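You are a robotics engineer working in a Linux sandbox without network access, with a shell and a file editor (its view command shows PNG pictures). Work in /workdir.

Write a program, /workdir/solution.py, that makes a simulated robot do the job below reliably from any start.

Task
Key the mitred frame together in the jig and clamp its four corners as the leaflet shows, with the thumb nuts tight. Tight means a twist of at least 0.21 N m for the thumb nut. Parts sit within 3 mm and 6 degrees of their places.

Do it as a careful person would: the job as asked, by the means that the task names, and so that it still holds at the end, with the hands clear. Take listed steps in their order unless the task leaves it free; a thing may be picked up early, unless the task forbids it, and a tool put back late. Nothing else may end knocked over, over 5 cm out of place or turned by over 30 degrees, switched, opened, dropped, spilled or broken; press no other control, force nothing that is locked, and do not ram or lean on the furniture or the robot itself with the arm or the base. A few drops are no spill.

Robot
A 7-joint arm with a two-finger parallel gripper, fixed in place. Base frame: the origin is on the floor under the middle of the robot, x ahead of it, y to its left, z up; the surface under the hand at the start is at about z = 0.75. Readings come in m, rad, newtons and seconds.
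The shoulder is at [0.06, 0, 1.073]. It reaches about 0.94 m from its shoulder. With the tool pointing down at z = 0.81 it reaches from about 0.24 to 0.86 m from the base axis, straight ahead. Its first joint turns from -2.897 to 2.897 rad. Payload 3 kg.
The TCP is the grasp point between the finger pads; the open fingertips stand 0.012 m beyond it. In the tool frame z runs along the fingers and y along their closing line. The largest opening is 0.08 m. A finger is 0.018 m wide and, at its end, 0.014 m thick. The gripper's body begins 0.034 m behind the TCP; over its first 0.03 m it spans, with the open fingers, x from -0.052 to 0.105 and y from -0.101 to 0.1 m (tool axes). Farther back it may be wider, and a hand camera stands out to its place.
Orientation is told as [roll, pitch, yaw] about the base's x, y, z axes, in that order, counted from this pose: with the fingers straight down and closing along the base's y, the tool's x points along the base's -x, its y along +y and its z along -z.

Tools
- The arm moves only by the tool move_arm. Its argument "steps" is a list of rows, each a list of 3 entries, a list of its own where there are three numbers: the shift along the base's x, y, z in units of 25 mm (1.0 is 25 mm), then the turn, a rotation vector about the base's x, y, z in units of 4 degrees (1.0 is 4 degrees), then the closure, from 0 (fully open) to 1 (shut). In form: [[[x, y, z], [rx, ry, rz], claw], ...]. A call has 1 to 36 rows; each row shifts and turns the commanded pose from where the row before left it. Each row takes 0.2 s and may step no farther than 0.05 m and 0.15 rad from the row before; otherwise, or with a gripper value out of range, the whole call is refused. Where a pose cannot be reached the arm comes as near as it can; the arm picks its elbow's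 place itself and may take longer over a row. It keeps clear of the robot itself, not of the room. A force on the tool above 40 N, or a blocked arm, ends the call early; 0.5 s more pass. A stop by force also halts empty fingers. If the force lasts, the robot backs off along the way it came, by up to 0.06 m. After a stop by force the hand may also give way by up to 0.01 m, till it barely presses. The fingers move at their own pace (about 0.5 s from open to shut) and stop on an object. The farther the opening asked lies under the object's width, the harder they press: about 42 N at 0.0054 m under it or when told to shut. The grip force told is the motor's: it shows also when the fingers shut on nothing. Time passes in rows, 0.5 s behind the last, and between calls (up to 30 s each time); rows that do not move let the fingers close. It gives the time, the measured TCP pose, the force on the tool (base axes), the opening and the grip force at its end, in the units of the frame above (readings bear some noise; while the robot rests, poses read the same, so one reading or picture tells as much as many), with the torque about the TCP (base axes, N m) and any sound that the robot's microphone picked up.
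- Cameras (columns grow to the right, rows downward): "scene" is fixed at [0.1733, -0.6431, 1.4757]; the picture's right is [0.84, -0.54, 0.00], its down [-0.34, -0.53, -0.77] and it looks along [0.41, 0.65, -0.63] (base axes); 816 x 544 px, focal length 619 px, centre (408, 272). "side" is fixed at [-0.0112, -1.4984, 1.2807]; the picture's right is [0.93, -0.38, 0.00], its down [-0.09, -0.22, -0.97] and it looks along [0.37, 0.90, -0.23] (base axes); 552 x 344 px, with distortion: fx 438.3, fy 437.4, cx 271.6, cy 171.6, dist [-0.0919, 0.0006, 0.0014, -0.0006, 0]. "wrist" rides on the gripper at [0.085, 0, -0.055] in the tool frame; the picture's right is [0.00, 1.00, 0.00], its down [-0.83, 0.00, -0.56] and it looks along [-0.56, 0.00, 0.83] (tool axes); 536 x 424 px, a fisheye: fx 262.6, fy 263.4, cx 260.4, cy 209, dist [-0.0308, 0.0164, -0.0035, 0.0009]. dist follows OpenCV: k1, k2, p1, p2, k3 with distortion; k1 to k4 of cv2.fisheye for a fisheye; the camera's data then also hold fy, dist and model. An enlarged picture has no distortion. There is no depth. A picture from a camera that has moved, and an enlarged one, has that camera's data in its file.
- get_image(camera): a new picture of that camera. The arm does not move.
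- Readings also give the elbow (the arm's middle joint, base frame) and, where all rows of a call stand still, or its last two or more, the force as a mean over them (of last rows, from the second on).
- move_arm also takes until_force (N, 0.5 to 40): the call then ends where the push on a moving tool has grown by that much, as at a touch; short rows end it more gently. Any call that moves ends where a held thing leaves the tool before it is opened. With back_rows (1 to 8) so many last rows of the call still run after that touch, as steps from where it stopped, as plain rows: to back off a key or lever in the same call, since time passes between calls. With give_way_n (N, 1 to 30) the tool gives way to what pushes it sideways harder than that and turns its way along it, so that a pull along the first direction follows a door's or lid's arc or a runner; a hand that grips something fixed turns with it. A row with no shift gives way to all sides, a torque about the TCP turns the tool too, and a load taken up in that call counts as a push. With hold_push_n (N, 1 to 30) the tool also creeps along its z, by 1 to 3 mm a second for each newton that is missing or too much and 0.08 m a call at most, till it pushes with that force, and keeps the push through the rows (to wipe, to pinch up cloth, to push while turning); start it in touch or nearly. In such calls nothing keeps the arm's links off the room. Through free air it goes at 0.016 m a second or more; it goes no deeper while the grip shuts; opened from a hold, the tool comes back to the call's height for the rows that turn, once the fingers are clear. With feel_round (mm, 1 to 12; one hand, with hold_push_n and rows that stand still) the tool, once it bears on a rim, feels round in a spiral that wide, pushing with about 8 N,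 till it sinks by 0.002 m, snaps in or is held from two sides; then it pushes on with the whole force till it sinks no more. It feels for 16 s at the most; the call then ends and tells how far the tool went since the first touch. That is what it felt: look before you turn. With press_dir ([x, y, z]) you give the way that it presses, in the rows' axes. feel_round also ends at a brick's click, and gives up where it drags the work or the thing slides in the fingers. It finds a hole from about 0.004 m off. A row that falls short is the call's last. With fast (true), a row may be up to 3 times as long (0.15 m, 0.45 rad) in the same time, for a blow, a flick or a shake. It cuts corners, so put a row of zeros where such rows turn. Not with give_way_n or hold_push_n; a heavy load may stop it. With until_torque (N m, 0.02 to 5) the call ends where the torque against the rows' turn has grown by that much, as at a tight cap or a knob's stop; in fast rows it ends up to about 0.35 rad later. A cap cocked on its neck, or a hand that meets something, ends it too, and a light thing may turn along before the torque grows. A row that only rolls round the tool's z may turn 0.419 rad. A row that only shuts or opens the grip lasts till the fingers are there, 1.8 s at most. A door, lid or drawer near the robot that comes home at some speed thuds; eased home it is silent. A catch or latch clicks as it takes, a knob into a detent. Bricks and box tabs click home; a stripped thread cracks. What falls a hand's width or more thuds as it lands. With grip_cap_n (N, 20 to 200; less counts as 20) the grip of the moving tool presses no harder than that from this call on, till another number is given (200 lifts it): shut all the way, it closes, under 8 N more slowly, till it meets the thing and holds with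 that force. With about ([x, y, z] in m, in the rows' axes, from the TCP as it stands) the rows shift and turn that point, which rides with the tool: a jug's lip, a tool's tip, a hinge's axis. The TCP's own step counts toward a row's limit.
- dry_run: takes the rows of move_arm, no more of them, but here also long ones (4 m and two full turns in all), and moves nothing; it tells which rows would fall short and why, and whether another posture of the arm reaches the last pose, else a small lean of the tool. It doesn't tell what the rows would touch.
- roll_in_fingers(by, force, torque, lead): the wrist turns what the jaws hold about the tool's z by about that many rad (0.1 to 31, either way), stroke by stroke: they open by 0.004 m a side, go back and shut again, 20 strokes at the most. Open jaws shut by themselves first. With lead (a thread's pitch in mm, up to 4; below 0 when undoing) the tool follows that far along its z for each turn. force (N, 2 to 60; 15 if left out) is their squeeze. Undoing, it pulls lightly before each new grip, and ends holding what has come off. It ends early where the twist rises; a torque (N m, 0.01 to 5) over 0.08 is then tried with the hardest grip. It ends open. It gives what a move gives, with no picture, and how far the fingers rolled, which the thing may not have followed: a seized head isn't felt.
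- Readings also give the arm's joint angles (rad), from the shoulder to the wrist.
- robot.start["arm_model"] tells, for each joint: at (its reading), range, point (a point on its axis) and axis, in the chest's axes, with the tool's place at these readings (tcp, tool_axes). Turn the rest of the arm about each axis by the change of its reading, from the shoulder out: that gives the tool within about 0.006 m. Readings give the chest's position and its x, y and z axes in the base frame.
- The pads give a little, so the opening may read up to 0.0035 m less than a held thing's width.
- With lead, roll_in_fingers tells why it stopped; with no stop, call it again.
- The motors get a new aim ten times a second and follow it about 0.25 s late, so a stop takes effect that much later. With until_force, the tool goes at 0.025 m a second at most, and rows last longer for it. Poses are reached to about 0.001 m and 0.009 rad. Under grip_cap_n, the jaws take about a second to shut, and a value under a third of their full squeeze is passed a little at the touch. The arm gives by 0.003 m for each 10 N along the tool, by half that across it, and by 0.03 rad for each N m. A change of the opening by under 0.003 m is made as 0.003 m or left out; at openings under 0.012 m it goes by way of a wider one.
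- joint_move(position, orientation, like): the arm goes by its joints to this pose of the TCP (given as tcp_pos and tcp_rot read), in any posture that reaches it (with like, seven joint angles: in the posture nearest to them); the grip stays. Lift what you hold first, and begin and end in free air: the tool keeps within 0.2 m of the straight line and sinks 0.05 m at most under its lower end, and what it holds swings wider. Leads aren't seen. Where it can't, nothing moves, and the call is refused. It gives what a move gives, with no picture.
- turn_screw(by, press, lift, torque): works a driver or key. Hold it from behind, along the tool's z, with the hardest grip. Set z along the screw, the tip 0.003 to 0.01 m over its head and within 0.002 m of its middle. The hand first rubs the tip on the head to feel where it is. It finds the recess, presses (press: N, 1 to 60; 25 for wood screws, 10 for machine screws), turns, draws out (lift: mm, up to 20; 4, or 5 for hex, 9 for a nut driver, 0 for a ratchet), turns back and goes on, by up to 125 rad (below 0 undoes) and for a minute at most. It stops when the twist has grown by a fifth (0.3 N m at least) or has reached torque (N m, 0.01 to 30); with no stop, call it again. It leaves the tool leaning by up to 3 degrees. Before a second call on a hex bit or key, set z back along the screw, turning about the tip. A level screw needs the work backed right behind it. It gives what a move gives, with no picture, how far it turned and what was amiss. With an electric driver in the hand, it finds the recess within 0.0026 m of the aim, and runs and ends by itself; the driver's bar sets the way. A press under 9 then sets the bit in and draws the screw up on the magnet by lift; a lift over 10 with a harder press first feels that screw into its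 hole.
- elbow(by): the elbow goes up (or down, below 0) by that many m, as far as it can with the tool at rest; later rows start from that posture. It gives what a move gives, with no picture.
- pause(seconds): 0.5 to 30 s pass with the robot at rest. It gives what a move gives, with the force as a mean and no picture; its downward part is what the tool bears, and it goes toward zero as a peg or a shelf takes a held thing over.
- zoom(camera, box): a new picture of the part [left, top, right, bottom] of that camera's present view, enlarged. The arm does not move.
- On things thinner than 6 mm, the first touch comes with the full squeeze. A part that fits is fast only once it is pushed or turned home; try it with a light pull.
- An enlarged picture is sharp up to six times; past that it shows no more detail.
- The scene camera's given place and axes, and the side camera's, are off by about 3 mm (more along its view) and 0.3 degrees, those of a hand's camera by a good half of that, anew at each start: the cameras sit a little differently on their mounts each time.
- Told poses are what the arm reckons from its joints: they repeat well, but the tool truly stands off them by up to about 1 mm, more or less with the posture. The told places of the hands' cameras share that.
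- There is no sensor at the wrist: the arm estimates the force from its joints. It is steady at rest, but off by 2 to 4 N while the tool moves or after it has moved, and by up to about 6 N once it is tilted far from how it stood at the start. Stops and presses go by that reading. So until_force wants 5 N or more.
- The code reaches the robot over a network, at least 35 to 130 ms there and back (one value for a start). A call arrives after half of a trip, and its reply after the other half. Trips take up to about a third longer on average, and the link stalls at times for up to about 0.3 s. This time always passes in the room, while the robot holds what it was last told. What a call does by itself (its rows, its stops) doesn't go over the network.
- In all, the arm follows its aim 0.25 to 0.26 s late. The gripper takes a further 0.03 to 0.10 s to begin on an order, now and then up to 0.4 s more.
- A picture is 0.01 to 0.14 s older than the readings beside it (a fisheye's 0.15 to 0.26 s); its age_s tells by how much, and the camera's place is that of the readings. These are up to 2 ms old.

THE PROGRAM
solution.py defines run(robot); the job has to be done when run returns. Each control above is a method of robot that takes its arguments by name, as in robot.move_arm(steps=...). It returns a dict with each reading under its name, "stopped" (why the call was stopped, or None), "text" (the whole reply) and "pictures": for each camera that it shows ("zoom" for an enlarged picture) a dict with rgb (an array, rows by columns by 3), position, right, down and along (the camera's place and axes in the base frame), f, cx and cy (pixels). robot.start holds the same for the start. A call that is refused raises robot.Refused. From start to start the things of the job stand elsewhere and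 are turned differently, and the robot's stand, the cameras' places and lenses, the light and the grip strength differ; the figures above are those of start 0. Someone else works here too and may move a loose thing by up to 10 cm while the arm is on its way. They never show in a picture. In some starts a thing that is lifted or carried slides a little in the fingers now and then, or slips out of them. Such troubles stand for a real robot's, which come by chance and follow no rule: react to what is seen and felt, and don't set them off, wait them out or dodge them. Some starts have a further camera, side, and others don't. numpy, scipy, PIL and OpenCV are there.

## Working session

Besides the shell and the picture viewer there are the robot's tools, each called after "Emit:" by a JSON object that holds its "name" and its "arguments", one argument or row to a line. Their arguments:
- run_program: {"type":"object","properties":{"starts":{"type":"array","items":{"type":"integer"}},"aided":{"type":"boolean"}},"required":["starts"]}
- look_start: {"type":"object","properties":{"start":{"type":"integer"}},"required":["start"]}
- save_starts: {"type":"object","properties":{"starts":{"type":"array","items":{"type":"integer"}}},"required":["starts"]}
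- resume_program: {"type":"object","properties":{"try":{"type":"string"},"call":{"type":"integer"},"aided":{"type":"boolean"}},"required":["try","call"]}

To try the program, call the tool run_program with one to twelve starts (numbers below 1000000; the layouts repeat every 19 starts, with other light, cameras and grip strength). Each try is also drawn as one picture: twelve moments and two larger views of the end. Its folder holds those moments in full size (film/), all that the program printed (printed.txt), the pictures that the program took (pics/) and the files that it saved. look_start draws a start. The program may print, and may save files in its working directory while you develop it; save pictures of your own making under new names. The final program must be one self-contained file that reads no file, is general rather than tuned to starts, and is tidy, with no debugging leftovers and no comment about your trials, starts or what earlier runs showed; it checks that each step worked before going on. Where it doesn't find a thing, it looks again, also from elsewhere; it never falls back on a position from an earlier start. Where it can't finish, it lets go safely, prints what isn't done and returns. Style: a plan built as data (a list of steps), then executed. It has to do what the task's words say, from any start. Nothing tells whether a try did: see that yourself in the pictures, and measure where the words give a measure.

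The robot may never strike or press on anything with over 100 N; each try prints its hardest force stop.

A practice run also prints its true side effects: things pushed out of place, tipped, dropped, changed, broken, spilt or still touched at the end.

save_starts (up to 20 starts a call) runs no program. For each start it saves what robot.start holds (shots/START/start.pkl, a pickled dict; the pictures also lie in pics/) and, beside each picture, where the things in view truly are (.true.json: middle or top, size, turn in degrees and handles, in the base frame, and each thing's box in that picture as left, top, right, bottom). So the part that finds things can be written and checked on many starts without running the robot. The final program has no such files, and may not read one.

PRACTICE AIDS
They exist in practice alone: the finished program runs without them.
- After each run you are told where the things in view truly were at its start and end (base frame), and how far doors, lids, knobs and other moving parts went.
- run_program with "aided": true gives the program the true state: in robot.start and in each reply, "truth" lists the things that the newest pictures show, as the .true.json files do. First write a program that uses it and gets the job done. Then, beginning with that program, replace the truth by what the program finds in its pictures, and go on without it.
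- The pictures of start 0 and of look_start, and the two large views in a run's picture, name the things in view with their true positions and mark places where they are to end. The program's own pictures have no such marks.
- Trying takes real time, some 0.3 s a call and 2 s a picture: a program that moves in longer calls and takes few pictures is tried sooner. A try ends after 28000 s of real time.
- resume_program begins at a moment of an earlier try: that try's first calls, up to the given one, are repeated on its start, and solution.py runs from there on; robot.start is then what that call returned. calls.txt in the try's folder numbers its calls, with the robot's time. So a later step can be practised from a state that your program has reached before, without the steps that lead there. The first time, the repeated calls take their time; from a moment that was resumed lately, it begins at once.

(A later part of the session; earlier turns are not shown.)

```bash
cd /workdir; cat src/f_grips.py src/h_plan.py
```

```text
# --------------------------------------------------------------------------- choosing grips and ways

LEANS = np.array([-30, -25, -20, -10, 0, 10, 20, 30, 35, 40, 45, 50]) * DEG     # of the hand, about its closing line
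UPS = np.array([-UP @ turn((0, lean, 0)) @ turn((tilt, 0, 0)) for lean in LEANS for tilt in span(0.7, 5 * DEG)])


@dataclass
class Grip:
    part: Part
    hand: np.ndarray
    width: float        # the part's size between the shut fingers
    breadth: float      # its size between them before they shut
    merit: float
    askew: tuple = (0, 0, 0)    # the turn that they give it as they shut
    opening: float = FULL_OPENING

    @cached_property
    def hold(self):
        """The hand's pose in the part's axes, once the fingers have shut."""
        return inverse(nudge(frame(self.part.middle), np.r_[STILL, self.askew]) @ self.part.pose) @ self.hand


def likes(kind, pose):
    """All poses in which a part of that kind looks as it does in this one."""
    return [pose @ flat(0, 0, 0, k * kind.period) for k in range(round(2 * np.pi / kind.period))]


def working_grips(part):
    """The upright grips with which a part can be fitted."""
    kind = part.kind
    turns = np.arange(0, 2 * np.pi - 1e-6, min(kind.period, np.pi))
    return [Grip(part, part.pose @ hand_pose(kind.grip_at, kind.closing - np.pi / 2 + angle) @ frame((slide * MM, 0, 0)),
                 kind.width, kind.width, -0.04 * rank)
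            for angle in turns for rank, slide in enumerate(kind.slides)]


def closing_lines(part):
    """The lines, not too steep, along which the fingers can shut on a part: (line, how far askew, drawback)."""
    kind = part.kind
    side = min(kind.period / 2, np.pi / 2)
    lines = [([np.cos(angle), np.sin(angle), 0], side / 2, 0.4 * (abs(wrap(angle - kind.closing, 2 * side)) > 0.1))
             for angle in np.arange(0, 6.2, side)] + [(UP, 0.3, 0), (-UP, 0.3, 0)]
    lines = [(part.pose[:3, :3] @ line, askew, drawback) for line, askew, drawback in lines]
    return [entry for entry in lines if abs(entry[0][2]) < 0.66]


def best_up(kind, hold, width):
    """The way, in a held part's axes, to point up as it is set down, and that way's drawback.

    It is as near the part's own upright as the hand allows, with little height left to fall."""
    ups = np.vstack([UP, UPS @ hold[:3, :3].T])
    boxes = hand_boxes(width + 8 * MM)
    hand_low = ups @ hold[:3, 3] + (boxes * (ups @ hold[:3, :3])[:, None, :, None]).min(3).sum(2).min(1)
    low = (kind.shape.corners @ ups.T).min(0)
    drawbacks = (np.arccos(ups[:, 2].clip(-1, 1)) + 15 * (ups @ kind.shape.middle - low)
                 + np.maximum(1.5 - (hand_low - low) / MM, 0))
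    return ups[drawbacks.argmin()], drawbacks.min()


def rough_grips(part):
    """Grips that are good enough to carry a part elsewhere: leaning ones, and ones that close askew.

    The less of a tipped part's tilt a grip lets the hand take out, the lower its merit."""
    kind, grips = part.kind, []
    corners, bulk, middle = carry(part.pose, kind.shape.corners), part.bulk, part.middle
    half_height = np.ptp(kind.shape.extents[abs(part.pose[2, :3]).argmax()]) / 2
    for line, most_askew, drawback in closing_lines(part):
        width = np.ptp(corners @ line)
        for twist, tilt in itertools.product(span(most_askew, 15 * DEG), span(10 * DEG, 5 * DEG)):
            upright = hand_pose(middle, np.arctan2(line[1], line[0]) - np.pi / 2 + twist)
            if np.ptp(corners @ upright[:3, 1]) > FULL_OPENING - 12 * MM:
                continue
            for lean, slide, rise in itertools.product(LEANS, kind.slides, (3 * MM, 9 * MM, 27 * MM)):
                hand = upright @ frame((slide * MM, 0, 0), turn((0, lean, 0)) @ turn((tilt, 0, 0)))
                short = np.clip(15 * MM - reach_left(hand), 0, 11 * MM)
                hand = shifted(hand, short * unit(SHOULDER - hand[:3, 3]) @ hand[:3, ::2] @ hand[:3, ::2].T)
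                hand = raised(hand, middle[2] - half_height + rise - lowest(hand, hand_boxes(width + 10 * MM)))
                pads = carry(hand, grid([-9 * MM, 9 * MM], [-width / 2, width / 2], [FINGERTIP]))[:, 2]
                if reach_left(hand) < 0 or middle[2] + half_height - pads.reshape(2, 2).min(0).max() < 7 * MM:
                    continue
                grip = Grip(part, hand, width, np.ptp(corners @ hand[:3, 1]), 0, turn_onto(line, hand[:3, 1]))
                grip.merit = -(drawback + 1.5 * np.linalg.norm(grip.askew) + abs(tilt) + 0.7 * abs(lean)
                               + abs(slide) / 200 + 8 * rise + 3 * best_up(kind, grip.hold, width)[1])
                if gap(bulk, hand, PALM) > 2 * MM:
                    grips.append(grip)
    return grips


def best_grip(grips, obstacles, also=lambda grip: 1.0):
    """The best grip that the arm can take without touching anything; also() rates what it is good for."""
    for grip in grips:
        grip.merit += ease_of(grip.hand) / 2 - sum(abs(grip.hold - hold).max() < 4 * MM for hold in grip.part.tried)
    best, best_merit = None, -np.inf
    for grip in sorted(grips, key=lambda grip: -grip.merit):
        hand = grip.hand
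        if grip.merit + 1.5 <= best_merit or ease_of(hand) < 0.1:
            continue
        room, grip.opening = max((min(room_for(obstacles, hand, opening), (opening - grip.breadth) / 2), opening)
                                 for opening in grip.breadth + np.array([5, 8, 12]) * MM)
        use = also(grip) if room > 1.2 * MM else -1
        merit = grip.merit + min(room / (5 * MM), 1) + use / 2
        if use > 0 and merit > best_merit:
            best, best_merit = grip, merit
    if best is not None:
        best.merit = best_merit
    return best


def best_drag(part, obstacles):
    """A pose for shut fingers on top of a part and a level shift that draws it into the open; None if there is none."""
    heights, boxes = part.bulk[:, 2], part.kind.shape.extents[None]
    top, beside = [*part.middle[:2], heights.max()], obstacles[obstacles[:, 2] > heights.min() + 2 * MM]

    def merit(shift):
        room = sum(gap(beside, shifted(part.pose, shift * share), boxes) for share in (0.25, 0.5, 1))
        return room - 0.2 * np.linalg.norm(part.middle + shift - [0.5, 0, TABLE])

    shifts = sorted(np.c_[ring(0.04, count=12), np.zeros(12)], key=merit, reverse=True)
    rolls = sorted(np.mean(ROLL_RANGE) + span(120 * DEG, 30 * DEG), key=abs)
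    for shift, lean, roll in itertools.product(shifts[:3], (0, 25 * DEG, -25 * DEG), rolls):
        hand = hand_pose(top, bearing(top) + roll) @ frame(axes=turn((0, lean, 0))) @ frame((0, 0, -FINGERTIP))
        if all(ease_of(pose) > 0.1 and room_for(obstacles, pose, 0) > 2 * MM
               for pose in (shifted(hand, shift * share) for share in np.linspace(0, 1, 5))):
            return hand, shift
    return None


def best_place(kind, place, hold, obstacles):
    """Of a place's likes the one that suits the hold best, as (ease, pose); the ease is below 0 if none does."""
    boxes = hand_boxes(kind.width + 8 * MM)
    rated = sorted(((ease_of(pose @ hold), pose) for pose in likes(kind, place)), key=first, reverse=True)
    return next(((ease, pose) for ease, pose in rated if gap(obstacles, pose @ hold, boxes) > 0.5 * MM), (-1, place))


def free_stroke(point, obstacles):
    """The widest clockwise stroke of an upright hand at a point, in sixths of a turn: (first yaw, angle)."""
    yaws = bearing(point) + np.mean(ROLL_RANGE) + span(140 * DEG, 10 * DEG)
    rooms = np.array([gap(obstacles, hand_pose(point, yaw), PALM) for yaw in yaws])
    for sixths in (4, 3, 2, 1):
        runs = np.lib.stride_tricks.sliding_window_view(rooms, 6 * sixths + 3).min(1)
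        best = np.argmax(runs - abs(np.arange(len(runs)) - len(runs) / 2) * 1e-5)
        if runs[best] > 7 * MM or sixths == 1:
            if sixths < 4: log(' stroke', sixths * 60, 'room', runs[best] * 1e3, quiet=False)  #dev
            return yaws[best + 6 * sixths + 2], sixths * 60 * DEG


def free_spot(bench, kind, hold, width, near):
    """A pose for a held part, near a pose of the hand, where it is easy to grip again; None if there is none."""
    lying, obstacles = resting(kind.shape, best_up(kind, hold, width)[0], STILL, TABLE), bench.obstacles()
    spots = grid(np.arange(0.37, 0.7, 0.03), bench.jig[1, 3] + span(0.48, 0.03), [0])
    spots = spots[np.linalg.norm(spots, axis=1) < 0.69]
    room = cKDTree(obstacles[:, :2]).query(spots[:, :2])[0] - min(kind.shape.radius, 0.06)
    order = np.argsort(np.linalg.norm(spots[:, :2] - near[:2, 3], axis=1) - 10 * np.minimum(room, 0.045))
    for spot in spots[order[:60]]:
        poses = [flat(*spot, yaw) @ lying for yaw in span(np.pi, 20 * DEG)]
        for pose in sorted(poses, key=lambda pose: abs(roll_of(pose @ hold) - roll_of(near))):
            hands = [pose @ hold, *(hand_pose(pose[:3, 3] + UP * 0.02, yaw_of(pose) + kind.closing + side)
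                                    for side in (-np.pi / 2, np.pi / 2))]
            if (min(ease_of(hand) for hand in hands) > 0.7 and gap(obstacles, pose, kind.shape.extents[None]) > 0.022
                    and gap(obstacles, hands[0], hand_boxes(FULL_OPENING)) > 6 * MM):
                return pose
    return None


def vantage(hand, obstacles):
    """The pose, moved towards the middle of the arm's range as far as is needed to take it safely."""
    way = [0.5, 0, TABLE + 0.3] - hand[:3, 3]
    poses = (shifted(hand, way * share) for share in np.linspace(0, 1, 25))
    return next((pose for pose in poses if ease_of(pose) > 0.3 and room_for(obstacles, pose, FULL_OPENING) > 0.02), None)


def at_height(hand, z):
    return raised(hand, max(0, z - hand[2, 3]))


def drawn_in(hand):
    """The pose moved towards the robot, clear of the leaflet."""
    return shifted(hand, [min(0, 0.66 - hand[0, 3]), 0, 0])


def plan_way(start, goal, loads, obstacles):
    """Waypoints up, across and down, on the lowest clear way. loads: (pose in the hand's axes, boxes)."""
    def room(way):
        poses = [pose for a, b in zip(way, way[1:]) for pose in between(a, b, 0.015, 0.12, ease=False)]
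        if min(ease_of(pose) for pose in poses) < 0:
            return -1
        return min(gap(obstacles, pose @ at, boxes) for pose in poses for at, boxes in loads)

    hang = max(end[2, 3] - lowest(end @ at, boxes) for end in (start, goal) for at, boxes in loads)
    ways = []
    for floor in (0.052, 0.08, 0.11):
        up, over = (at_height(end, TABLE + floor + hang) for end in (start, goal))
        for detour in ([], [drawn_in(up)], [drawn_in(over)], [drawn_in(up), drawn_in(over)]):
            way = [up, *detour, over]
            ways.append((room(way), way + [goal]))
            if ways[-1][0] > 13 * MM:
                return ways[-1][1]
    log('tight way', max(w[0] for w in ways), start[:3, 3], yaw_and_lean(start), reach_left(start), goal[:3, 3], yaw_and_lean(goal), reach_left(goal))  #dev
    return max(ways, key=first)[1]


# --------------------------------------------------------------------------- the plan

@dataclass
class Step:
    name: str
    action: Callable
    arguments: tuple = ()
    tries: int = 3


PLAN = [Step("find the jig", Worker.find_jig),
        Step("look over the table", Worker.survey),
        *(Step(f"fit the {slot.name}", Worker.fit_part, (slot,), 10) for slot in SLOTS if slot.kind is not NUT),
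        *(Step(f"screw on the {slot.name}", Worker.fit_nut, (slot,), 10) for slot in SLOTS if slot.kind is NUT)]


def carry_out(worker, step):
    """Tries a step until it works; tells whether it did."""
    checkpoint(worker, step)  #dev
    for _ in range(step.tries):
        try:
            step.action(worker, *step.arguments)
            return True
        except Setback as setback:
            print(f"{step.name}: {setback}")
            log('SETBACK', step.name, setback)  #dev
    return False


def run(robot):
    worker = Worker(robot)
    worker, begin = dev_worker(robot)  #dev
    left = list(itertools.dropwhile(lambda step: carry_out(worker, step), PLAN))  #final
    left = list(itertools.dropwhile(lambda step: carry_out(worker, step), PLAN[begin:]))  #dev
    carry_out(worker, Step("move clear", Worker.withdraw))
    left = left[:1]  #dev
    print("Not done: " + "; ".join(step.name for step in left) if left else "Done.")
```

```bash
cd /workdir; cat src/g_worker.py
```

```text
# --------------------------------------------------------------------------- doing the job

SURVEY = ((0.72, 0), (0.72, -0.35), (0.42, -0.35), (0.38, 0), (0.42, 0.37), (0.64, 0.37))
SURVEY_HEIGHT = TABLE + 0.29
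LEAD = 1.25 * MM / (2 * np.pi)      # of the studs' thread, for each radian
THREAD = 7.5 * MM                   # how far a nut runs down once its thread has caught
TWIST = 0.42                        # N m; tight means 0.21, and the rest allows for the wrist's rough reading


class Worker:
    def __init__(self, robot):
        self.arm, self.bench = Arm(robot), Bench()
        self.eyes = Eyes(self.arm, self.bench)
        self.held = None        # the part in the hand, with its pose in the hand's axes
        self.goes = 0           # how often it may yet be tried in its place without a new grip
        self.unfound = 0        # how many things the last survey did not find
        self.begun = False      # whether the hand has been at any part

    # ---- getting about

    def mind_load(self):
        if self.held and (self.arm.opening < 6 * MM or "left the tool" in (self.arm.reading["stopped"] or "")):
            name, self.held = self.held.kind.name, None
            raise Setback(f"the {name} slipped out of the fingers")

    def go(self, *goals):
        arm = self.arm
        arrived = arm.move(*goals)
        self.mind_load()
        if not arrived:
            raise Setback(f"a move ended early ({arm.reading['stopped']})")
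        if np.linalg.norm((arm.hand - goals[-1])[:3, 3]) > 8 * MM:
            log('short', arm.hand[:3, 3], goals[-1][:3, 3], yaw_and_lean(goals[-1]), reach_left(goals[-1]), np.array(arm.reading['joint angles']), str(arm.reading.get('out of reach, approached as far as the arm can'))[:90], quiet=False)  #dev
            arm.goal = arm.hand
            raise Setback("the arm fell short of its goal")

    def travel(self, goal):
        """Goes to a pose that is clear of everything, over or round what is in the way."""
        arm, obstacles = self.arm, self.bench.obstacles()
        loads = [(np.eye(4), hand_boxes(arm.opening if self.held else FULL_OPENING))]
        if self.held:
            loads.append((self.held.pose, self.held.kind.shape.extents[None]))
        if arm.wound_up:
            ahead = bearing(arm.goal[:3, 3]) / 2
            aloft = hand_pose((0.47 * np.cos(ahead), 0.47 * np.sin(ahead), SURVEY_HEIGHT), ahead + roll_of(arm.goal) / 2)
            self.go(*plan_way(arm.goal, aloft, loads, obstacles))
            arm.unwind()
        self.go(*plan_way(arm.goal, goal, loads, obstacles))

    def come_down(self, hand, what):
        """Lowers the open fingers round something."""
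        self.begun = True
        if not self.arm.feel_to(hand, 7):
            log('met', (self.arm.hand - hand)[:3, 3] * 1e3)  #dev
            self.go(raised(self.arm.goal, 0.05))
            raise Setback(f"the fingers met something on the way down to the {what}")

    # ---- getting to know the table

    def find_jig(self):
        """Finds the jig, and learns from it how the hand's camera sits on its mount."""
        arm = self.arm
        jig = self.eyes.spot_jig()
        for x, y in SURVEY:
            if jig is None:
                self.go(at_height(arm.goal, SURVEY_HEIGHT), hand_pose((x, y, SURVEY_HEIGHT), 0))
                jig = self.eyes.spot_jig()
        if jig is None:
            raise Setback("the jig is nowhere to be seen")
        views = []
        for yaw in np.array([180, 90, -90, 0]) * DEG:
            self.go(hand_pose(jig[:3, 3] + UP * 0.17, yaw + bearing(jig[:3, 3])))
            views.append(arm.look())
        jig, error = calibrate(views, jig)
        log('cal', jig[:3, 3], yaw_of(jig), error[:3, 3] * 1e3, support_of(views, [(JIG, jig)]))  #dev
        if support_of(views, [(JIG, jig)]) < 0.4:
            raise Setback("the pictures of the jig do not agree")
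        self.bench.jig, arm.camera_error = jig, arm.camera_error @ error

    def survey(self):
        """Looks over the table until everything is accounted for: first from over the hand, then from elsewhere."""
        arm, bench, start = self.arm, self.bench, self.arm.goal
        arm.set_opening(FULL_OPENING)
        lookouts = [hand_pose((x, y + bench.jig[1, 3], SURVEY_HEIGHT), 0) for x, y in SURVEY]
        if self.begun:
            here = drawn_in(hand_pose([*start[:2, 3], SURVEY_HEIGHT], 0))
            lookouts = [here, *sorted(lookouts, key=lambda lookout: np.linalg.norm(lookout - here))]
        examined = []
        for change in (np.eye(4), flat(0, 0, 0.07, -1.2), flat(0, 0, 0.07, 1.2)):
            tops = []
            for lookout in (lookout @ change for lookout in lookouts):
                if bench.missing() and ease_of(lookout) > 0:
                    self.travel(lookout)
                    tops.append(self.eyes.take_stock())
                    self.clear_doubts()
            oddities = [oddity for top in tops for oddity in bench.oddities(top)]
            oddities.sort(key=lambda oddity: np.linalg.norm(oddity[0] - start[:3, 3]) - 40 * min(oddity[2], 12 * MM))
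            if bench.missing(): log('oddities', [(*s[:2].round(3), c, round(d * 1e3)) for s, c, d in oddities])  #dev
            limit = len(examined) + 4
            for spot, colour, _ in oddities:
                kinds = [kind for kind in KINDS if kind in bench.lacking() and kind.colour == colour]
                if kinds and len(examined) < limit and all(np.linalg.norm(spot - old) > 0.025 for old in examined):
                    examined.append(spot)
                    self.examine(spot, kinds)
        self.unfound = bench.missing()
        log('survey', [len(bench.stock(k)) for k in KINDS], 'missing', self.unfound, 'jig', bench.jig[:2, 3], 'leaflet', bench.leaflet is not None and (bench.leaflet[:2, 3], yaw_of(bench.leaflet)), quiet=not self.unfound)  #dev

    def clear_doubts(self):
        """Examines the parts that have turned up since the work began, for they may have tumbled."""
        bench = self.bench
        for part in [part for part in bench.loose if part.doubtful]:
            part.doubtful = False
            if self.begun:
                bench.loose.remove(part)
                self.examine(part.middle, [kind for kind in KINDS if kind.colour == part.kind.colour
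                                           and kind in [part.kind, *bench.lacking()]])

    def examine(self, spot, kinds):
        """Looks at a spot from three sides for a part that has tipped over or lies on something."""
        size = max(kind.shape.radius for kind in kinds)
        tops, views = [], []
        self.arm.set_opening(FULL_OPENING)
        for roll in np.array([-75, 45, 165]) * DEG:
            hand = vantage(hand_pose(spot + UP * (0.08 + size), bearing(spot) + roll), self.bench.obstacles())
            if hand is not None:
                self.travel(hand)
                tops.append(self.eyes.from_above())
                views.append(self.arm.zoom([spot, spot + UP * 0.025], size + 0.03))
        dump('stray', [top.source for top in tops], self.eyes.table_colour, views, spot, [KINDS.index(k) for k in kinds], self.bench)  #dev
        part = make_out(tops, views, spot, kinds, self.bench)
        if part:
            self.bench.loose.append(part)

    # ---- picking up and putting down

    def working_grip(self, slot, parts):
        """The best grip on one of the parts with which it can go straight into the slot; None if there is none."""
        bench, grips = self.bench, []
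        for part in parts:
            if part.kind is slot.kind and bench.stands(part):
                obstacles, place = bench.obstacles(but=part), bench.jig @ slot.place
                grips.append(best_grip(working_grips(part), obstacles,
                                       lambda grip: best_place(slot.kind, place, grip.hold, obstacles)[0]))
        return max(filter(None, grips), key=lambda grip: grip.merit, default=None)

    def carrying_grip(self, parts):
        """The best grip on one of the parts with which it can be moved elsewhere; None if there is none."""
        grips = [best_grip(rough_grips(part), self.bench.obstacles(but=part)) for part in parts]
        return max(filter(None, grips), key=lambda grip: grip.merit, default=None)

    def pick(self, grip, choose_again):
        """Takes hold of a part after a close look at it and at what is round it."""
        arm, part, name = self.arm, grip.part, grip.part.kind.name
        arm.set_opening(grip.opening)
        self.travel(raised(grip.hand, 0.055))
        self.eyes.take_stock(near=0.26)
        if part not in self.bench.loose or not self.eyes.pin_down(part):
            raise Setback(f"the {name} is not where it was")
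        before, grip = grip, choose_again()
        if grip is None:
            raise Setback(f"the {name} cannot be gripped as it lies")
        arm.set_opening(grip.opening)
        if abs(grip.hold - before.hold).max() > 1e-3:
            self.travel(raised(grip.hand, 0.055))
        part.tried += (grip.hold,)
        self.go(raised(grip.hand, 0.03))
        if not self.eyes.still_there(part, arm.look()):
            raise Setback(f"the {name} is not where it was")
        self.go(raised(grip.hand, 0.03))
        self.come_down(grip.hand, name)
        pose = inverse(arm.hand) @ grip.hand @ inverse(grip.hold)
        arm.grip(0)
        log('picked', name, part.middle, 'up', part.pose[2, :3], 'lean', yaw_and_lean(grip.hand)[1], 'askew', np.array(grip.askew), 'reach', reach_left(grip.hand), 'w', arm.opening * 1e3, grip.width * 1e3, 'open', grip.opening * 1e3, 'err', (arm.hand - grip.hand)[:3, 3] * 1e3, arm.reading['contact_force'], arm.reading['gripper_force'])  #dev
        self.bench.loose.remove(part)
        if not grip.width - 6 * MM < arm.opening < grip.breadth + 4 * MM:
            self.let_go()
            raise Setback(f"the fingers missed the {name}")
        self.held, self.goes = Part(part.kind, pose), 0

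    def put_down(self):
        """Sets the held part on a free spot within easy reach, as nearly upright as its grip allows."""
        arm, kind, hold = self.arm, self.held.kind, inverse(self.held.pose)
        pose = free_spot(self.bench, kind, hold, arm.opening, arm.goal)
        if pose is None:
            raise Setback(f"there is no room to put the {kind.name} down")
        self.travel(raised(pose @ hold, 0.035))
        arm.feel_to(raised(pose @ hold, -6 * MM))
        log('put down', kind.name, pose[:3, 3], 'up', pose[2, :3], 'lean', yaw_and_lean(pose @ hold)[1], (arm.hand - pose @ hold)[2, 3] * 1e3)  #dev
        self.let_go()
        self.examine(carry(pose, kind.shape.middle), [kind])

    def let_go(self):
        """Opens the fingers a little, draws them out along their length and lifts the hand."""
        self.held = None
        self.arm.grip(self.arm.opening + 8 * MM)
        clear = self.arm.goal @ frame((0, 0, -0.035))
        self.go(clear, raised(clear, 0.025))

    def drag(self, part, hand, shift):
        """Draws a part along the table, with the shut fingers pressing lightly on its top."""
        arm = self.arm
        self.travel(raised(hand, 0.05))
        arm.grip(0)
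        self.bench.loose.remove(part)
        if not arm.feel_to(raised(hand, -8 * MM)):
            arm.run(between(arm.goal, shifted(arm.goal, shift), 2 * MM), hold_push_n=5, press_dir=(-UP).tolist())
        log('dragged', part.kind.name, part.middle, shift, (arm.hand - hand)[:3, 3], arm.reading['contact_force'])  #dev
        arm.goal = arm.hand
        self.go(raised(arm.goal, 0.05))
        self.examine(part.middle + shift, [part.kind])

    def free_one(self, parts):
        """Moves one of the parts, or else a neighbour, for a better grip; tells whether there was a way to."""
        grip = self.carrying_grip(parts) or self.carrying_grip(self.bench.neighbours(parts))
        if grip:
            self.pick(grip, lambda: self.carrying_grip([grip.part]))
            self.put_down()
            return True
        for part in parts:
            way = best_drag(part, self.bench.obstacles(but=part))
            if way:
                self.drag(part, *way)
                return True
        return False

    def fetch(self, slot):
        """Gets a part for the slot into the hand. What lies on the jig comes first."""
        bench = self.bench
        dev_before(self, slot)  #dev
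        for _ in range(6):
            self.clear_doubts()
            self.unfound = min(self.unfound, bench.missing())
            if bench.missing() > self.unfound or not bench.stock(slot.kind):
                self.survey()
            for parts in ([part for part in bench.loose if bench.over_plate(part.middle)], bench.stock(slot.kind)):
                grip = self.working_grip(slot, parts)
                if grip:
                    self.pick(grip, lambda: self.working_grip(slot, [grip.part]))
                    self.goes = 2
                    dev_picked(self, slot)  #dev
                    return
                if self.free_one(parts):
                    break
            else:
                break
        for part in bench.stock(slot.kind):
            part.doubtful = True
        raise Setback(f"no {slot.kind.name} " + ("can be gripped" if bench.stock(slot.kind) else "is to be seen"))

    def take(self, slot):
        """Has a part for the slot in the hand. One that is held already is kept if it is worth another go."""
        if self.held:
            self.eyes.find_held(self.arm.look(), self.held)
            if self.held.support < 0.5 or not self.goes:
                self.put_down()
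        if not self.held:
            self.fetch(slot)
        self.goes -= 1

    # ---- fitting

    def sight(self, place, jig, doubt):
        """Where the held part and the jig are, from the same pictures; gives (hand, part, jig)."""
        arm, bench, shape = self.arm, self.bench, self.held.kind.shape
        place = jig @ place
        views = [arm.look()]
        if shape.radius < 0.05:
            views.append(arm.zoom([carry(at, shape.corners) for at in (arm.hand @ self.held.pose, place)], 12 * MM))
        pose = self.eyes.find_held(views[-1], self.held)
        marks = [(JIG, jig), *((slot.kind.shape, jig @ at) for slot, at in bench.fitted.items())]
        hiders = [(shape, pose), (STUDS, jig)]
        shift, seen = fit(views, marks, place, leeway(1.5, 1.5, 0.4, 0.03, 0.03, 0.3) * doubt, hiders)
        log(' sight', 'jig %.2f' % seen, mv(shift, place))  #dev
        snap(views[-1], [(shape, pose)] + [(s, shift @ p) for s, p in marks], 'sight', hiders[1:])  #dev
        return views[0].hand, pose, shift @ jig

    def line_up(self, slot, place):
        """Brings the held part from high above to just over its place; gives the hand's height with the part home."""
        corners, jig = slot.kind.shape.corners, self.bench.jig
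        for share, doubt in ((1, 1), (1, 0.1), (0.7, 0.03), (0.5, 0.03), (0.5, 0.03), (0, 0.03)):
            hand, pose, jig = self.sight(place, jig, doubt)
            if self.held.support < 0.5:
                raise Setback(f"it is not clear how the {slot.kind.name} sits in the fingers")
            over, pivot = raised(jig @ place, slot.rim + 5 * MM), frame(pose[:3, 3])
            move = np.r_[(over - pose)[:3, 3], turn_between(pose, over)]
            if np.linalg.norm(move[3:5]) < 0.5 * DEG:
                move[3:5] = 0
            shifts = carry(nudge(pivot, move) @ pose, corners) - carry(pose, corners)
            miss = np.linalg.norm(shifts[:, :2], axis=1).max()
            log('  miss', miss * 1e3, move * 1e3)  #dev
            if (miss * share < slot.play and abs(move[2]) < 3 * MM) or not share:
                return hand[2, 3] - (pose - jig @ place)[2, 3]
            self.go(nudge(pivot, move * share) @ hand)

    def lower(self, slot, home):
        """Lets the held part down into its place, feeling round for the way in wherever it stops short."""
        arm = self.arm
        arm.feel_to(raised(arm.goal, home - 4 * MM - arm.hand[2, 3]))
        self.mind_load()
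        log(' lowered', slot.name, (arm.hand[2, 3] - home) * 1e3, arm.reading['contact_force'], bool(arm.reading['stopped']))  #dev
        before = np.inf
        while home + slot.short < arm.hand[2, 3] < before - 1.5 * MM:
            before = arm.hand[2, 3]
            arm.run([], rest=2, hold_push_n=10, feel_round=3)
            arm.goal = arm.hand
            self.mind_load()
            log(' felt', slot.name, (arm.hand[2, 3] - home) * 1e3, arm.reading['text'].split('chest axes')[-1][50:].replace('\n', ' '))  #dev
        if arm.hand[2, 3] > home + slot.short:
            self.give_up(slot, f"the {slot.kind.name} does not go into its place")

    def give_up(self, slot, why):
        """Lifts the held part off its place again."""
        self.go(raised(self.arm.goal, slot.rim + 10 * MM))
        raise Setback(why)

    def place(self, slot, place):
        """Sets the held part in its place, which is given in the jig's axes."""
        self.travel(raised(self.bench.jig @ place, slot.rim + 50 * MM) @ inverse(self.held.pose))
        self.lower(slot, self.line_up(slot, place))

    def confirm(self, slot):
        """Sees, if need be from two more sides, that a fitted part sits as it should."""
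        bench = self.bench
        over = carry(bench.jig, slot.place[:3, 3]) + UP * 0.1
        for roll in (None, 0, 120 * DEG):
            hand = None if roll is None else vantage(hand_pose(over, bearing(over) + roll), bench.obstacles())
            if hand is not None:
                self.travel(hand)
            if self.eyes.in_place(slot):
                return
        if slot.kind is not NUT:    # whether a nut is still on its stud, the next grip on it tells
            del bench.fitted[slot]
        raise Setback(f"the {slot.kind.name} does not sit in its place")

    def fit_part(self, slot):
        bench = self.bench
        if slot not in bench.fitted:
            self.take(slot)
            _, pose = best_place(slot.kind, bench.jig @ slot.place, inverse(self.held.pose), bench.obstacles())
            place = inverse(bench.jig) @ pose
            self.place(slot, place)
            bench.fitted[slot] = place
            self.let_go()
        self.confirm(slot)

    def fit_nut(self, slot):
        bench = self.bench
        if slot not in bench.fitted:
            self.take(slot)
        stud = carry(bench.jig @ slot.place, NUT.grip_at)
        yaw, stroke = free_stroke(stud, bench.obstacles(but=slot))
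        if slot not in bench.fitted:
            place = flat(*slot.place[:3, 3], yaw_of(hand_pose(STILL, yaw) @ self.held.pose) - yaw_of(bench.jig))
            self.place(slot, place)
            self.start_thread(slot, stroke)
            bench.fitted[slot] = raised(place, THREAD - stroke * LEAD)
            self.let_go()
        self.run_down(slot, hand_pose(stud, yaw), stroke)
        self.confirm(slot)

    def start_thread(self, slot, stroke):
        """Turns the held nut under a light push, and tries with a light pull whether its thread has caught."""
        arm = self.arm
        arm.roll(-stroke, 12 * DEG, hold_push_n=6)
        arm.goal = before = arm.hand
        arm.run(between(before, raised(before, 9 * MM), 1.5 * MM, ease=False), rest=2, until_force=15)
        self.mind_load()
        log(' pulled', (arm.hand - before)[2, 3] * 1e3, arm.reading['contact_force'], bool(arm.reading['stopped']))  #dev
        if arm.hand[2, 3] - before[2, 3] > 1.5 * MM:
            self.give_up(slot, "the nut's thread did not catch")

    def run_down(self, slot, home, stroke):
        """Screws a nut down its stud, stroke by stroke, until it is tight. Each stroke starts over home."""
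        arm, fitted = self.arm, self.bench.fitted

        def height():
            return (fitted[slot] - slot.place)[2, 3]

        if DEV.get('skip_run'): return  #dev
        arm.set_opening(NUT.width + 20 * MM)
        self.travel(raised(home, 0.045))
        home = shifted(home, self.eyes.centre_on(slot))
        self.go(raised(home, 0.035))
        self.come_down(raised(home, height()), NUT.name)
        tight = False
        while not tight and height() > -3 * MM:
            arm.grip(0)
            log(' stroke', height() * 1e3, (arm.hand - home)[:3, 3] * 1e3, arm.opening * 1e3, arm.reading['contact_force'])  #dev
            if abs(arm.opening - NUT.width) > 6 * MM:
                del fitted[slot]
                self.let_go()
                raise Setback("the nut has come off its stud")
            fitted[slot] = raised(fitted[slot], -stroke * LEAD)
            if height() > 0.7 * MM:
                arm.roll(-stroke)
            else:
                tight = self.tighten(stroke)
            arm.grip(NUT.width + 20 * MM)
            if not tight:
                arm.roll(yaw_and_lean(home)[0] - yaw_and_lean(arm.goal)[0])
                self.go(raised(home, max(0, height())))
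        fitted[slot] = raised(fitted[slot], -height())
        self.go(raised(arm.goal, 0.06))
        if not tight:
            raise Setback("the nut does not get tight")

    def tighten(self, stroke):
        """A slow stroke that ends where the nut takes the twist; tells whether it did.

        It has taken it too once its lobes begin to prise the fingers apart, which takes more than that twist."""
        arm = self.arm
        end = yaw_and_lean(arm.goal)[0] - stroke
        twists, snug, wary = [0, 0], arm.opening, 0
        while (left := yaw_and_lean(arm.goal)[0] - end) > DEG:
            if wary:
                arm.roll(-min(left, 3 * DEG))
                wary -= 1
            elif not arm.roll(-min(left, 16 * DEG), 4 * DEG, until_torque=0.3):
                wary = 5
            twists.append(arm.twist)
            snug = min(snug, arm.opening)
            if wary or arm.twist > 0.2: log('  twist', arm.twist, left / DEG, arm.opening * 1e3, arm.reading['contact_force'], bool(arm.reading['stopped']))  #dev
            if np.mean(twists[-3:]) > TWIST or arm.twist > 1.8 * TWIST or arm.opening > snug + 0.5 * MM:
                log('tight', np.array(twists[-4:]), (arm.opening - snug) * 1e3)  #dev
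                return True
            if arm.twist > 0.25:
                wary = max(wary, 2)
        return False

    def withdraw(self):
        """Ends with an open hand, well above the table."""
        if self.held:
            self.put_down()
        self.arm.grip(min(FULL_OPENING, self.arm.opening + 8 * MM))
        if self.bench.jig is not None:
            self.travel(hand_pose(self.bench.jig[:3, 3] + [-0.05, 0, 0.2], 0))
        self.arm.grip(FULL_OPENING)
        self.arm.look()  #dev
```

```bash
cd /workdir; ls runs/031_start43 runs/031_start43/film; ls runs/031_start43/pics | tail -5; ls shots | head -3; python3 -c "
import json
d=json.load(open('/workdir/shots/100/pics/000_scene.true.json'))
print(json.dumps(d)[:3000])"
```

```text
runs/031_start43:
calls.txt
ck
dumps
film
film.png
log.txt
pics
printed.txt
snaps
solution.py

runs/031_start43/film:
00_0s.png
01_43s.png
02_79s.png
03_168s.png
04_239s.png
05_331s.png
06_412s.png
07_576s.png
08_807s.png
09_999s.png
10_1173s.png
11_1367s.png
903_wrist.png
904_zoom.json
904_zoom.png
908_wrist.json
908_wrist.png
0
1
10
{"time_s": 0.0, "things": [{"name": "long mitred moulding", "centre": [0.582, 0.221, 0.759], "size": [0.24, 0.036, 0.018], "yaw": -2.0, "tilt": 0, "foot_top_z": [0.75, 0.768], "box": [308, 222, 407, 251]}, {"name": "short mitred moulding", "centre": [0.698, 0.399, 0.759], "size": [0.18, 0.036, 0.018], "yaw": -6.0, "tilt": 0, "foot_top_z": [0.75, 0.768], "box": [352, 177, 419, 196]}, {"name": "long mitred moulding", "centre": [0.636, 0.285, 0.759], "size": [0.24, 0.036, 0.018], "yaw": 2.0, "tilt": 0, "foot_top_z": [0.75, 0.768], "box": [327, 202, 420, 232]}, {"name": "short mitred moulding", "centre": [0.699, 0.535, 0.759], "size": [0.18, 0.036, 0.018], "yaw": 148.0, "tilt": 0, "foot_top_z": [0.75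, 0.768], "box": [346, 148, 405, 167]}, {"name": "butterfly key", "centre": [0.74, -0.223, 0.764], "size": [0.024, 0.016, 0.029], "yaw": -146.0, "tilt": 0, "foot_top_z": [0.75, 0.779], "box": [482, 358, 498, 378]}, {"name": "corner hold-down", "centre": [0.454, -0.339, 0.765], "size": [0.064, 0.04, 0.03], "yaw": -164.0, "tilt": 0, "foot_top_z": [0.75, 0.78], "box": [329, 445, 377, 492]}, {"name": "butterfly key", "centre": [0.697, -0.407, 0.764], "size": [0.024, 0.016, 0.029], "yaw": 122.0, "tilt": 0, "foot_top_z": [0.75, 0.779], "box": [500, 456, 520, 479]}, {"name": "corner hold-down", "centre": [0.48, -0.241, 0.765], "size": [0.064, 0.04, 0.03], "yaw": -2.0, "tilt": 0, "foot_top_z": [0.75, 0.78], "box": [336, 394, 376, 430]}, {"name": "butterfly key", "centre": [0.587, -0.232, 0.764], "size": [0.024, 0.016, 0.029], "yaw": 132.0, "tilt": 0, "foot_top_z": [0.75, 0.779], "box": [405, 382, 421, 403]}, {"name": "corner hold-down", "centre": [0.679, -0.353, 0.765], "size": [0.064, 0.04, 0.03], "yaw": -1.0, "tilt": 0, "foot_top_z": [0.75, 0.78], "box": [464, 420, 510, 460]}, {"name": "butterfly key", "centre": [0.524, -0.293, 0.764], "size": [0.024, 0.016, 0.029], "yaw": 9.0, "tilt": 0, "foot_top_z": [0.75, 0.779], "box": [380, 422, 396, 442]}, {"name": "corner hold-down", "centre": [0.865, -0.285, 0.765], "size": [0.064, 0.04, 0.03], "yaw": -68.0, "tilt": 0, "foot_top_z": [0.75, 0.78], "box": [544, 358, 588, 399]}, {"name": "thumb nut", "centre": [0.637, -0.24, 0.759], "size": [0.032, 0.028, 0.019], "yaw": -63.0, "tilt": 0, "foot_top_z": [0.75, 0.769], "box": [432, 381, 450, 399]}, {"name": "thumb nut", "centre": [0.465, -0.021, 0.759], "size": [0.032, 0.028, 0.019], "yaw": 132.0, "tilt": 0, "foot_top_z": [0.75, 0.769], "box": [318, 312, 334, 328]}, {"name": "thumb nut", "centre":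 [0.751, -0.398, 0.759], "size": [0.032, 0.028, 0.019], "yaw": -137.0, "tilt": 0, "foot_top_z": [0.75, 0.769], "box": [527, 444, 548, 464]}, {"name": "thumb nut", "centre": [0.629, -0.408, 0.759], "size": [0.032, 0.028, 0.019], "yaw": 175.0, "tilt": 0, "foot_top_z": [0.75, 0.769], "box": [460, 469, 481, 491]}]}
```

```bash
cd /workdir; cat dev/hooks.py; cat dev/tail_drops.py; grep -n "short" runs/031_start43/log.txt | cut -c1-220 | head -60
```

```text
import os, time, pickle
DEV = dict(n=0, arm=None, file=None, t0=time.time(), snaps=True)
def _f(a):
    if isinstance(a, np.ndarray): return np.array2string(a, precision=4 if abs(a).max(initial=0) < 1.2 else 2, suppress_small=True, separator=',', max_line_width=200).replace(' ', '')
    if isinstance(a, (float, np.floating)): return '%.3f' % a
    return str(a).replace('np.float64', '')
def log(*a, quiet=True):
    t = DEV['arm'].reading['time_s'] if DEV['arm'] else 0
    line = '%6.1f ' % t + ' '.join(_f(x) for x in a)
    if DEV['file'] is None: DEV['file'] = open('log.txt', 'w') if 'runs' in os.getcwd() or DEV['arm'] else open('/tmp/log.txt', 'w')
    DEV['file'].write(line + '\n'); DEV['file'].flush()
    if not quiet: print(line)
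def snap(v, bodies, name, hiders=()):
    if not DEV['snaps'] or not DEV['arm']: return
    k = 1 if v.fisheye is None else 2
    img = cv2.resize(v.rgb, None, fx=k, fy=k, interpolation=cv2.INTER_CUBIC)
    for i, b in enumerate(bodies):
        pts, _, o = v.edges(*b, [*hiders, *bodies[:i], *bodies[i + 1:]], most=2000)
        if not len(pts): continue
        for p, oo in zip(v.project(pts) * k, o):
            cv2.circle(img, (int((p[0] - .5) * 16), int((p[1] - .5) * 16)), 12, (0, 255, 255) if oo else (255, 0, 255), -1, cv2.LINE_AA, 4)
    os.makedirs('snaps', exist_ok=True); DEV['n'] += 1
    cv2.imwrite('snaps/%03d_%05d_%s.jpg' % (DEV['n'], DEV['arm'].reading['time_s'], name), img[..., ::-1], [1, 85])
def _plain(a):
    if isinstance(a, View): return ('view', a.rgb, a.pose, a.focal, a.centre, a.fisheye, a.hand, a.opening)
    if isinstance(a, Bench): return ('bench', a.jig, a.leaflet, [(KINDS.index(p.kind), p.pose, p.support) for p in a.loose], [(s.name, p) for s, p in a.fitted.items()])
    if isinstance(a, list): return [_plain(x) for x in a]
    return a
def _back(a):
    if isinstance(a, tuple) and len(a) and isinstance(a[0], str):
        if a[0] == 'view': return View(*a[1:])
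        b = Bench(); b.jig, b.leaflet = a[1:3]; b.loose = [Part(KINDS[k], p, s) for k, p, s in a[3]]
        b.fitted = {next(s for s in SLOTS if s.name == n): p for n, p in a[4]}
        return b
    if isinstance(a, list): return [_back(x) for x in a]
    return a
def dump(name, *a):
    if not DEV['arm'] or not DEV.get('dump'): return
    os.makedirs('dumps', exist_ok=True); DEV['d'] = DEV.get('d', 0) + 1
    pickle.dump([_plain(x) for x in a], open('dumps/%03d_%s.pkl' % (DEV['d'], name), 'wb'))
def undump(f): return [_back(x) for x in pickle.load(open(f, 'rb'))]
def mv(motion, pivot):
    m = inverse(pivot) @ motion @ pivot
    return '[%.2f %.2f %.2f|%.1f %.1f %.1f]' % (*m[:3, 3] * 1e3, *Rotation.from_matrix(m[:3, :3]).as_rotvec() * 1e3)
class Counted:
    def __init__(self, robot): self._r = robot; self.start = robot.start; self.Refused = robot.Refused; self.calls = 0
    def __getattr__(self, name):
        f = getattr(self._r, name)
        def g(**k):
            if DEV['arm'] and DEV['arm'].reading['time_s'] > DEV.get('limit', 2600): raise Setback('dev time limit')
            self.calls += 1
            return f(**k)
        return g
def checkpoint(w, step=None):
    a = w.arm; os.makedirs('ck', exist_ok=True)
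    pickle.dump((_plain(w.bench), a.lens, a.camera_error, a.offset, a.goal, a.closure, a.reading, w.eyes.table_colour,
                 w.held and (KINDS.index(w.held.kind), w.held.pose), a.robot.calls, PLAN.index(step) if step in PLAN else 99), open('ck/%d.pkl' % a.robot.calls, 'wb'))
    log('checkpoint', a.robot.calls, step and step.name, 'real', time.time() - DEV['t0'])
def restore(robot, f):
    b, lens, ce, off, goal, cl, reading, tc, held, calls, DEV['first'] = pickle.load(open(f, 'rb'))
    robot.start = dict(reading, pictures={'wrist': lens}); robot.calls = calls
    w = Worker(robot); a = w.arm
    w.bench.__dict__.update(_back(b).__dict__)
    a.camera_error, a.offset, a.goal, a.closure, w.eyes.table_colour = ce, off, goal, cl, tc
    w.held = held and Part(KINDS[held[0]], held[1])
    return w
def dev_worker(robot):
    DEV['dump'] = True
    w = restore(Counted(robot), DEV['resume']) if DEV.get('resume') else Worker(Counted(robot))
    DEV['arm'] = w.arm
    return w, DEV.get('first', 0)
def dev_picked(w, slot):
    """Practice drops, at random."""
    if not DEV.get('drop_p'): return
    a = w.arm
    rng = DEV.setdefault('rng', np.random.default_rng(int(abs(w.bench.jig[1, 3]) * 1e6) + DEV.get('seed', 0)))
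    if slot in DEV.setdefault('dropped', []): return
    DEV['dropped'].append(slot)
    if rng.random() > DEV['drop_p'].get(slot.kind.name, 0): return
    if rng.random() < DEV.get('on_jig', 0.6): at = carry(w.bench.jig, [rng.uniform(-0.16, 0.1), rng.uniform(-0.18, 0.18), 0])
    else: at = a.goal[:3, 3] + 0.4 * rng.random() * (w.bench.jig[:3, 3] - a.goal[:3, 3])
    lean = rng.uniform(-25, 50) * (rng.random() < DEV.get('lean_p', 0.5)) * (0.2 if slot.kind.shape.radius > 0.05 else 1)
    hand = hand_pose(at, bearing(at) + np.clip(roll_of(a.goal), -1, 2.5)) @ frame(axes=turn((0, lean * DEG, 0)))
    box = w.held.kind.shape.extents[None]
    hand = raised(hand, TABLE + 0.052 - lowest(hand @ w.held.pose, box))
    heading = rng.uniform(0, 6.28)
    d = np.array([np.cos(heading), np.sin(heading), 0]) * 0.035
    ob = w.bench.obstacles()
    while min(min(gap(ob, shifted(hand, k * d) @ w.held.pose, box), room_for(ob, shifted(hand, k * d), 0.08)) for k in np.arange(-2, 1.1, 0.25)) < 0.012:
        hand = shifted(hand, [-0.001, 0, 0.005])
    if min(ease_of(shifted(hand, k * d)) for k in (-2, 1)) < 0.3: return
    w.travel(shifted(hand, -2 * d))
    row = lambda c: [(d / 0.025).tolist(), STILL, c]
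    a.call(a.robot.move_arm, steps=[row(1), row(0.1), row(0.1), [STILL, STILL, 0.1], [[0, 0, 1], STILL, 0.1], [STILL, STILL, 1], [STILL, STILL, 1], [STILL, STILL, 1]])
    log('DROPPED', w.held.kind.name, 'lean', lean, 'jig axes', carry(inverse(w.bench.jig), hand[:3, 3]))
    w.mind_load()
def dev_before(w, slot):
    """Practice drags."""
    if slot.kind.name not in DEV.get('drags', ()) or slot in DEV.setdefault('dragged', []) or not w.bench.stock(slot.kind): return
    DEV['dragged'].append(slot)
    part = w.bench.stock(slot.kind)[0]
    way = best_drag(part, w.bench.obstacles(but=part))
    w.begun = True
    if way: w.drag(part, *way)
    else: log('no drag', part.kind.name, part.middle)

import json
DEV.update(json.load(open('/workdir/dev/conf.json')))
41:  42.8   patch orange [0.5799,0.2197,0.765] 2237 short moulding 0.785 0.927
43:  42.8   patch orange [0.6334,0.2827,0.765] 2187 short moulding 0.801 0.961
45:  42.8   patch orange [0.6979,0.3957,0.765] 1570 short moulding 0.967 0.943
52:  48.3   still short moulding 0.853 0.500
54:  48.3   patch orange [0.7013,0.5343,0.765] 1782 short moulding 0.931 0.953
76:  69.2   patch orange [0.5757,0.0524,0.765] 790 short moulding 0.761 0.880
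82:  84.6   option short moulding 0.48 [-0.0177,0.0169,0.9997] False
85:  84.6   option short moulding 0.24 [0.0216,0.9998,0.0024] True
86:  84.6   option short moulding 0.32 [0.0246,-0.9989,-0.0398] True
91:  84.6   option short moulding 0.57 [0.0045,0.003,1.] True
92:  84.6   option short moulding 0.57 [0.0044,0.0027,1.] True
93:  84.6   option short moulding 0.55 [0.0055,-0.8259,0.5638] True
94:  84.6   option short moulding 0.42 [-0.0739,-0.0082,0.9972] True
142: 208.4 checkpoint 129 fit the left short moulding real 185.593
143: 212.9   still short moulding 0.900 2.386
144: 212.9   still short moulding 0.905 2.127
145: 212.9 pin short moulding 0.896 [-2.39 0.37 0.00|0.0 0.0 -0.2]
146: 214.4   still short moulding 0.952 0.150
147: 218.8 picked short moulding [0.6987,0.3978,0.759] up [0.,0.,1.] lean [0.,0.,0.] askew [0,0,0] reach 0.048 w 35.400 36.000 open 48.000 err [0.3587,0.2115,-0.0846] [-1.2, 2.1, 0.2] 23.000
148: 225.6  held 0.96 short moulding [0.34 0.01 -0.57|-0.4 4.8 -0.9] w 35.400
151: 227.3  held 0.94 short moulding [0.35 -0.03 -0.51|0.3 3.2 -0.8] w 35.400
154: 229.8  lowered left short moulding 0.306 [-1.3, 0.6, 0.2] True
155: 232.1  check left short moulding jig 0.84 part 0.80 [-0.98 0.15 -0.00|0.0 0.0 -1.7]
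156: 232.1 checkpoint 145 fit the right short moulding real 200.908
157: 238.6   still short moulding 0.919 2.161
158: 238.6 pin short moulding 0.924 [1.97 0.94 0.00|0.0 0.0 0.4]
159: 240.4   still short moulding 0.767 0.016
160: 244.8 picked short moulding [0.7,0.5347,0.759] up [0.,0.,1.] lean [-0.1085,-0.3426,0.] askew [0.0696,-0.0434,0.0298] reach 0.006 w 35.900 36.000 open 49.630 err [-0.5306,-0.3822,0.1919] [-0.5, 1.0, -1.1] 23.200
161: 251.1 put down short moulding [0.52,0.4491,0.75] up [0.,0.,1.] lean [-0.1196,-0.3245,0.] -1.268
162: 270.7   option short moulding 0.87 [-0.0018,0.0237,0.9997] True
163: 270.7 make out short moulding 0.870 [0.5202,0.4505,0.7606] up [-0.0018,0.0237,0.9997]
164: 275.3   still short moulding 0.936 0.623
167: 275.3 pin short moulding 0.940 [0.55 0.30 0.00|0.0 0.0 -0.3]
168: 277.1   still short moulding 0.964 0.175
169: 281.4 picked short moulding [0.5195,0.4504,0.759] up [0.,0.,1.] lean [0.,0.,0.] askew [0,0,0] reach 0.155 w 35.400 36.000 open 48.000 err [0.2697,0.5884,0.28] [0.1, -0.1, 0.3] 23.100
171: 283.5 SETBACK fit the right short moulding the short moulding slipped out of the fingers
173: 289.7   patch orange [0.5629,0.5385,0.765] 1682 short moulding 0.961 0.948
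174: 303.4   option short moulding 0.78 [-0.0004,-0.0406,0.9992] True
175: 303.4 make out short moulding 0.783 [0.5621,0.5417,0.7613] up [-0.0004,-0.0406,0.9992]
177: 314.2   still short moulding 0.751 0.436
178: 314.2 pin short moulding 0.763 [0.25 -0.36 -0.01|0.0 0.1 -1.8]
179: 316.1   still short moulding 0.601 0.356
180: 321.1 picked short moulding [0.5621,0.5413,0.7613] up [-0.0004,-0.0406,0.9992] lean [0.,0.,0.] askew [0.0371,-0.0165,0.] reach 0.061 w 35.600 36.000 open 48.703 err [-0.3677,0.4154,-0.085] [-0.6, 1.7, -1.5] 23.000
181: 326.6 put down short moulding [0.49,0.4791,0.75] up [0.,0.,1.] lean [0.0028,0.0018,0.] 2.156
182: 341.6   option short moulding 0.83 [-0.0018,-0.0277,0.9996] True
183: 341.6 make out short moulding 0.829 [0.4905,0.4804,0.7607] up [-0.0018,-0.0277,0.9996]
184: 351.9   still short moulding 0.904 0.960
185: 351.9 pin short moulding 0.892 [0.96 -0.22 0.00|0.0 0.0 0.2]
186: 353.4   still short moulding 0.915 0.168
187: 357.8 picked short moulding [0.4913,0.4798,0.759] up [0.,0.,1.] lean [0.,0.,0.] askew [0,0,0] reach 0.154 w 35.400 36.000 open 48.000 err [0.3547,0.1515,-0.2084] [-0.1, 0.8, -1.0] 23.300
188: 363.5  held 0.92 short moulding [-0.11 0.39 -0.32|0.9 -1.0 -1.0] w 35.400
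191: 365.3  held 0.87 short moulding [-0.08 0.43 -0.34|-0.2 -0.7 -1.7] w 35.400
194: 366.6  held 0.87 short moulding [-0.08 0.43 -0.35|-0.2 -0.8 -1.7] w 35.400
197: 369.1  lowered right short moulding 0.496 [0.0, 1.0, 0.2] True
198: 371.8  check right short moulding jig 0.88 part 0.74 [0.50 0.38 -0.00|0.0 0.0 3.0]
```

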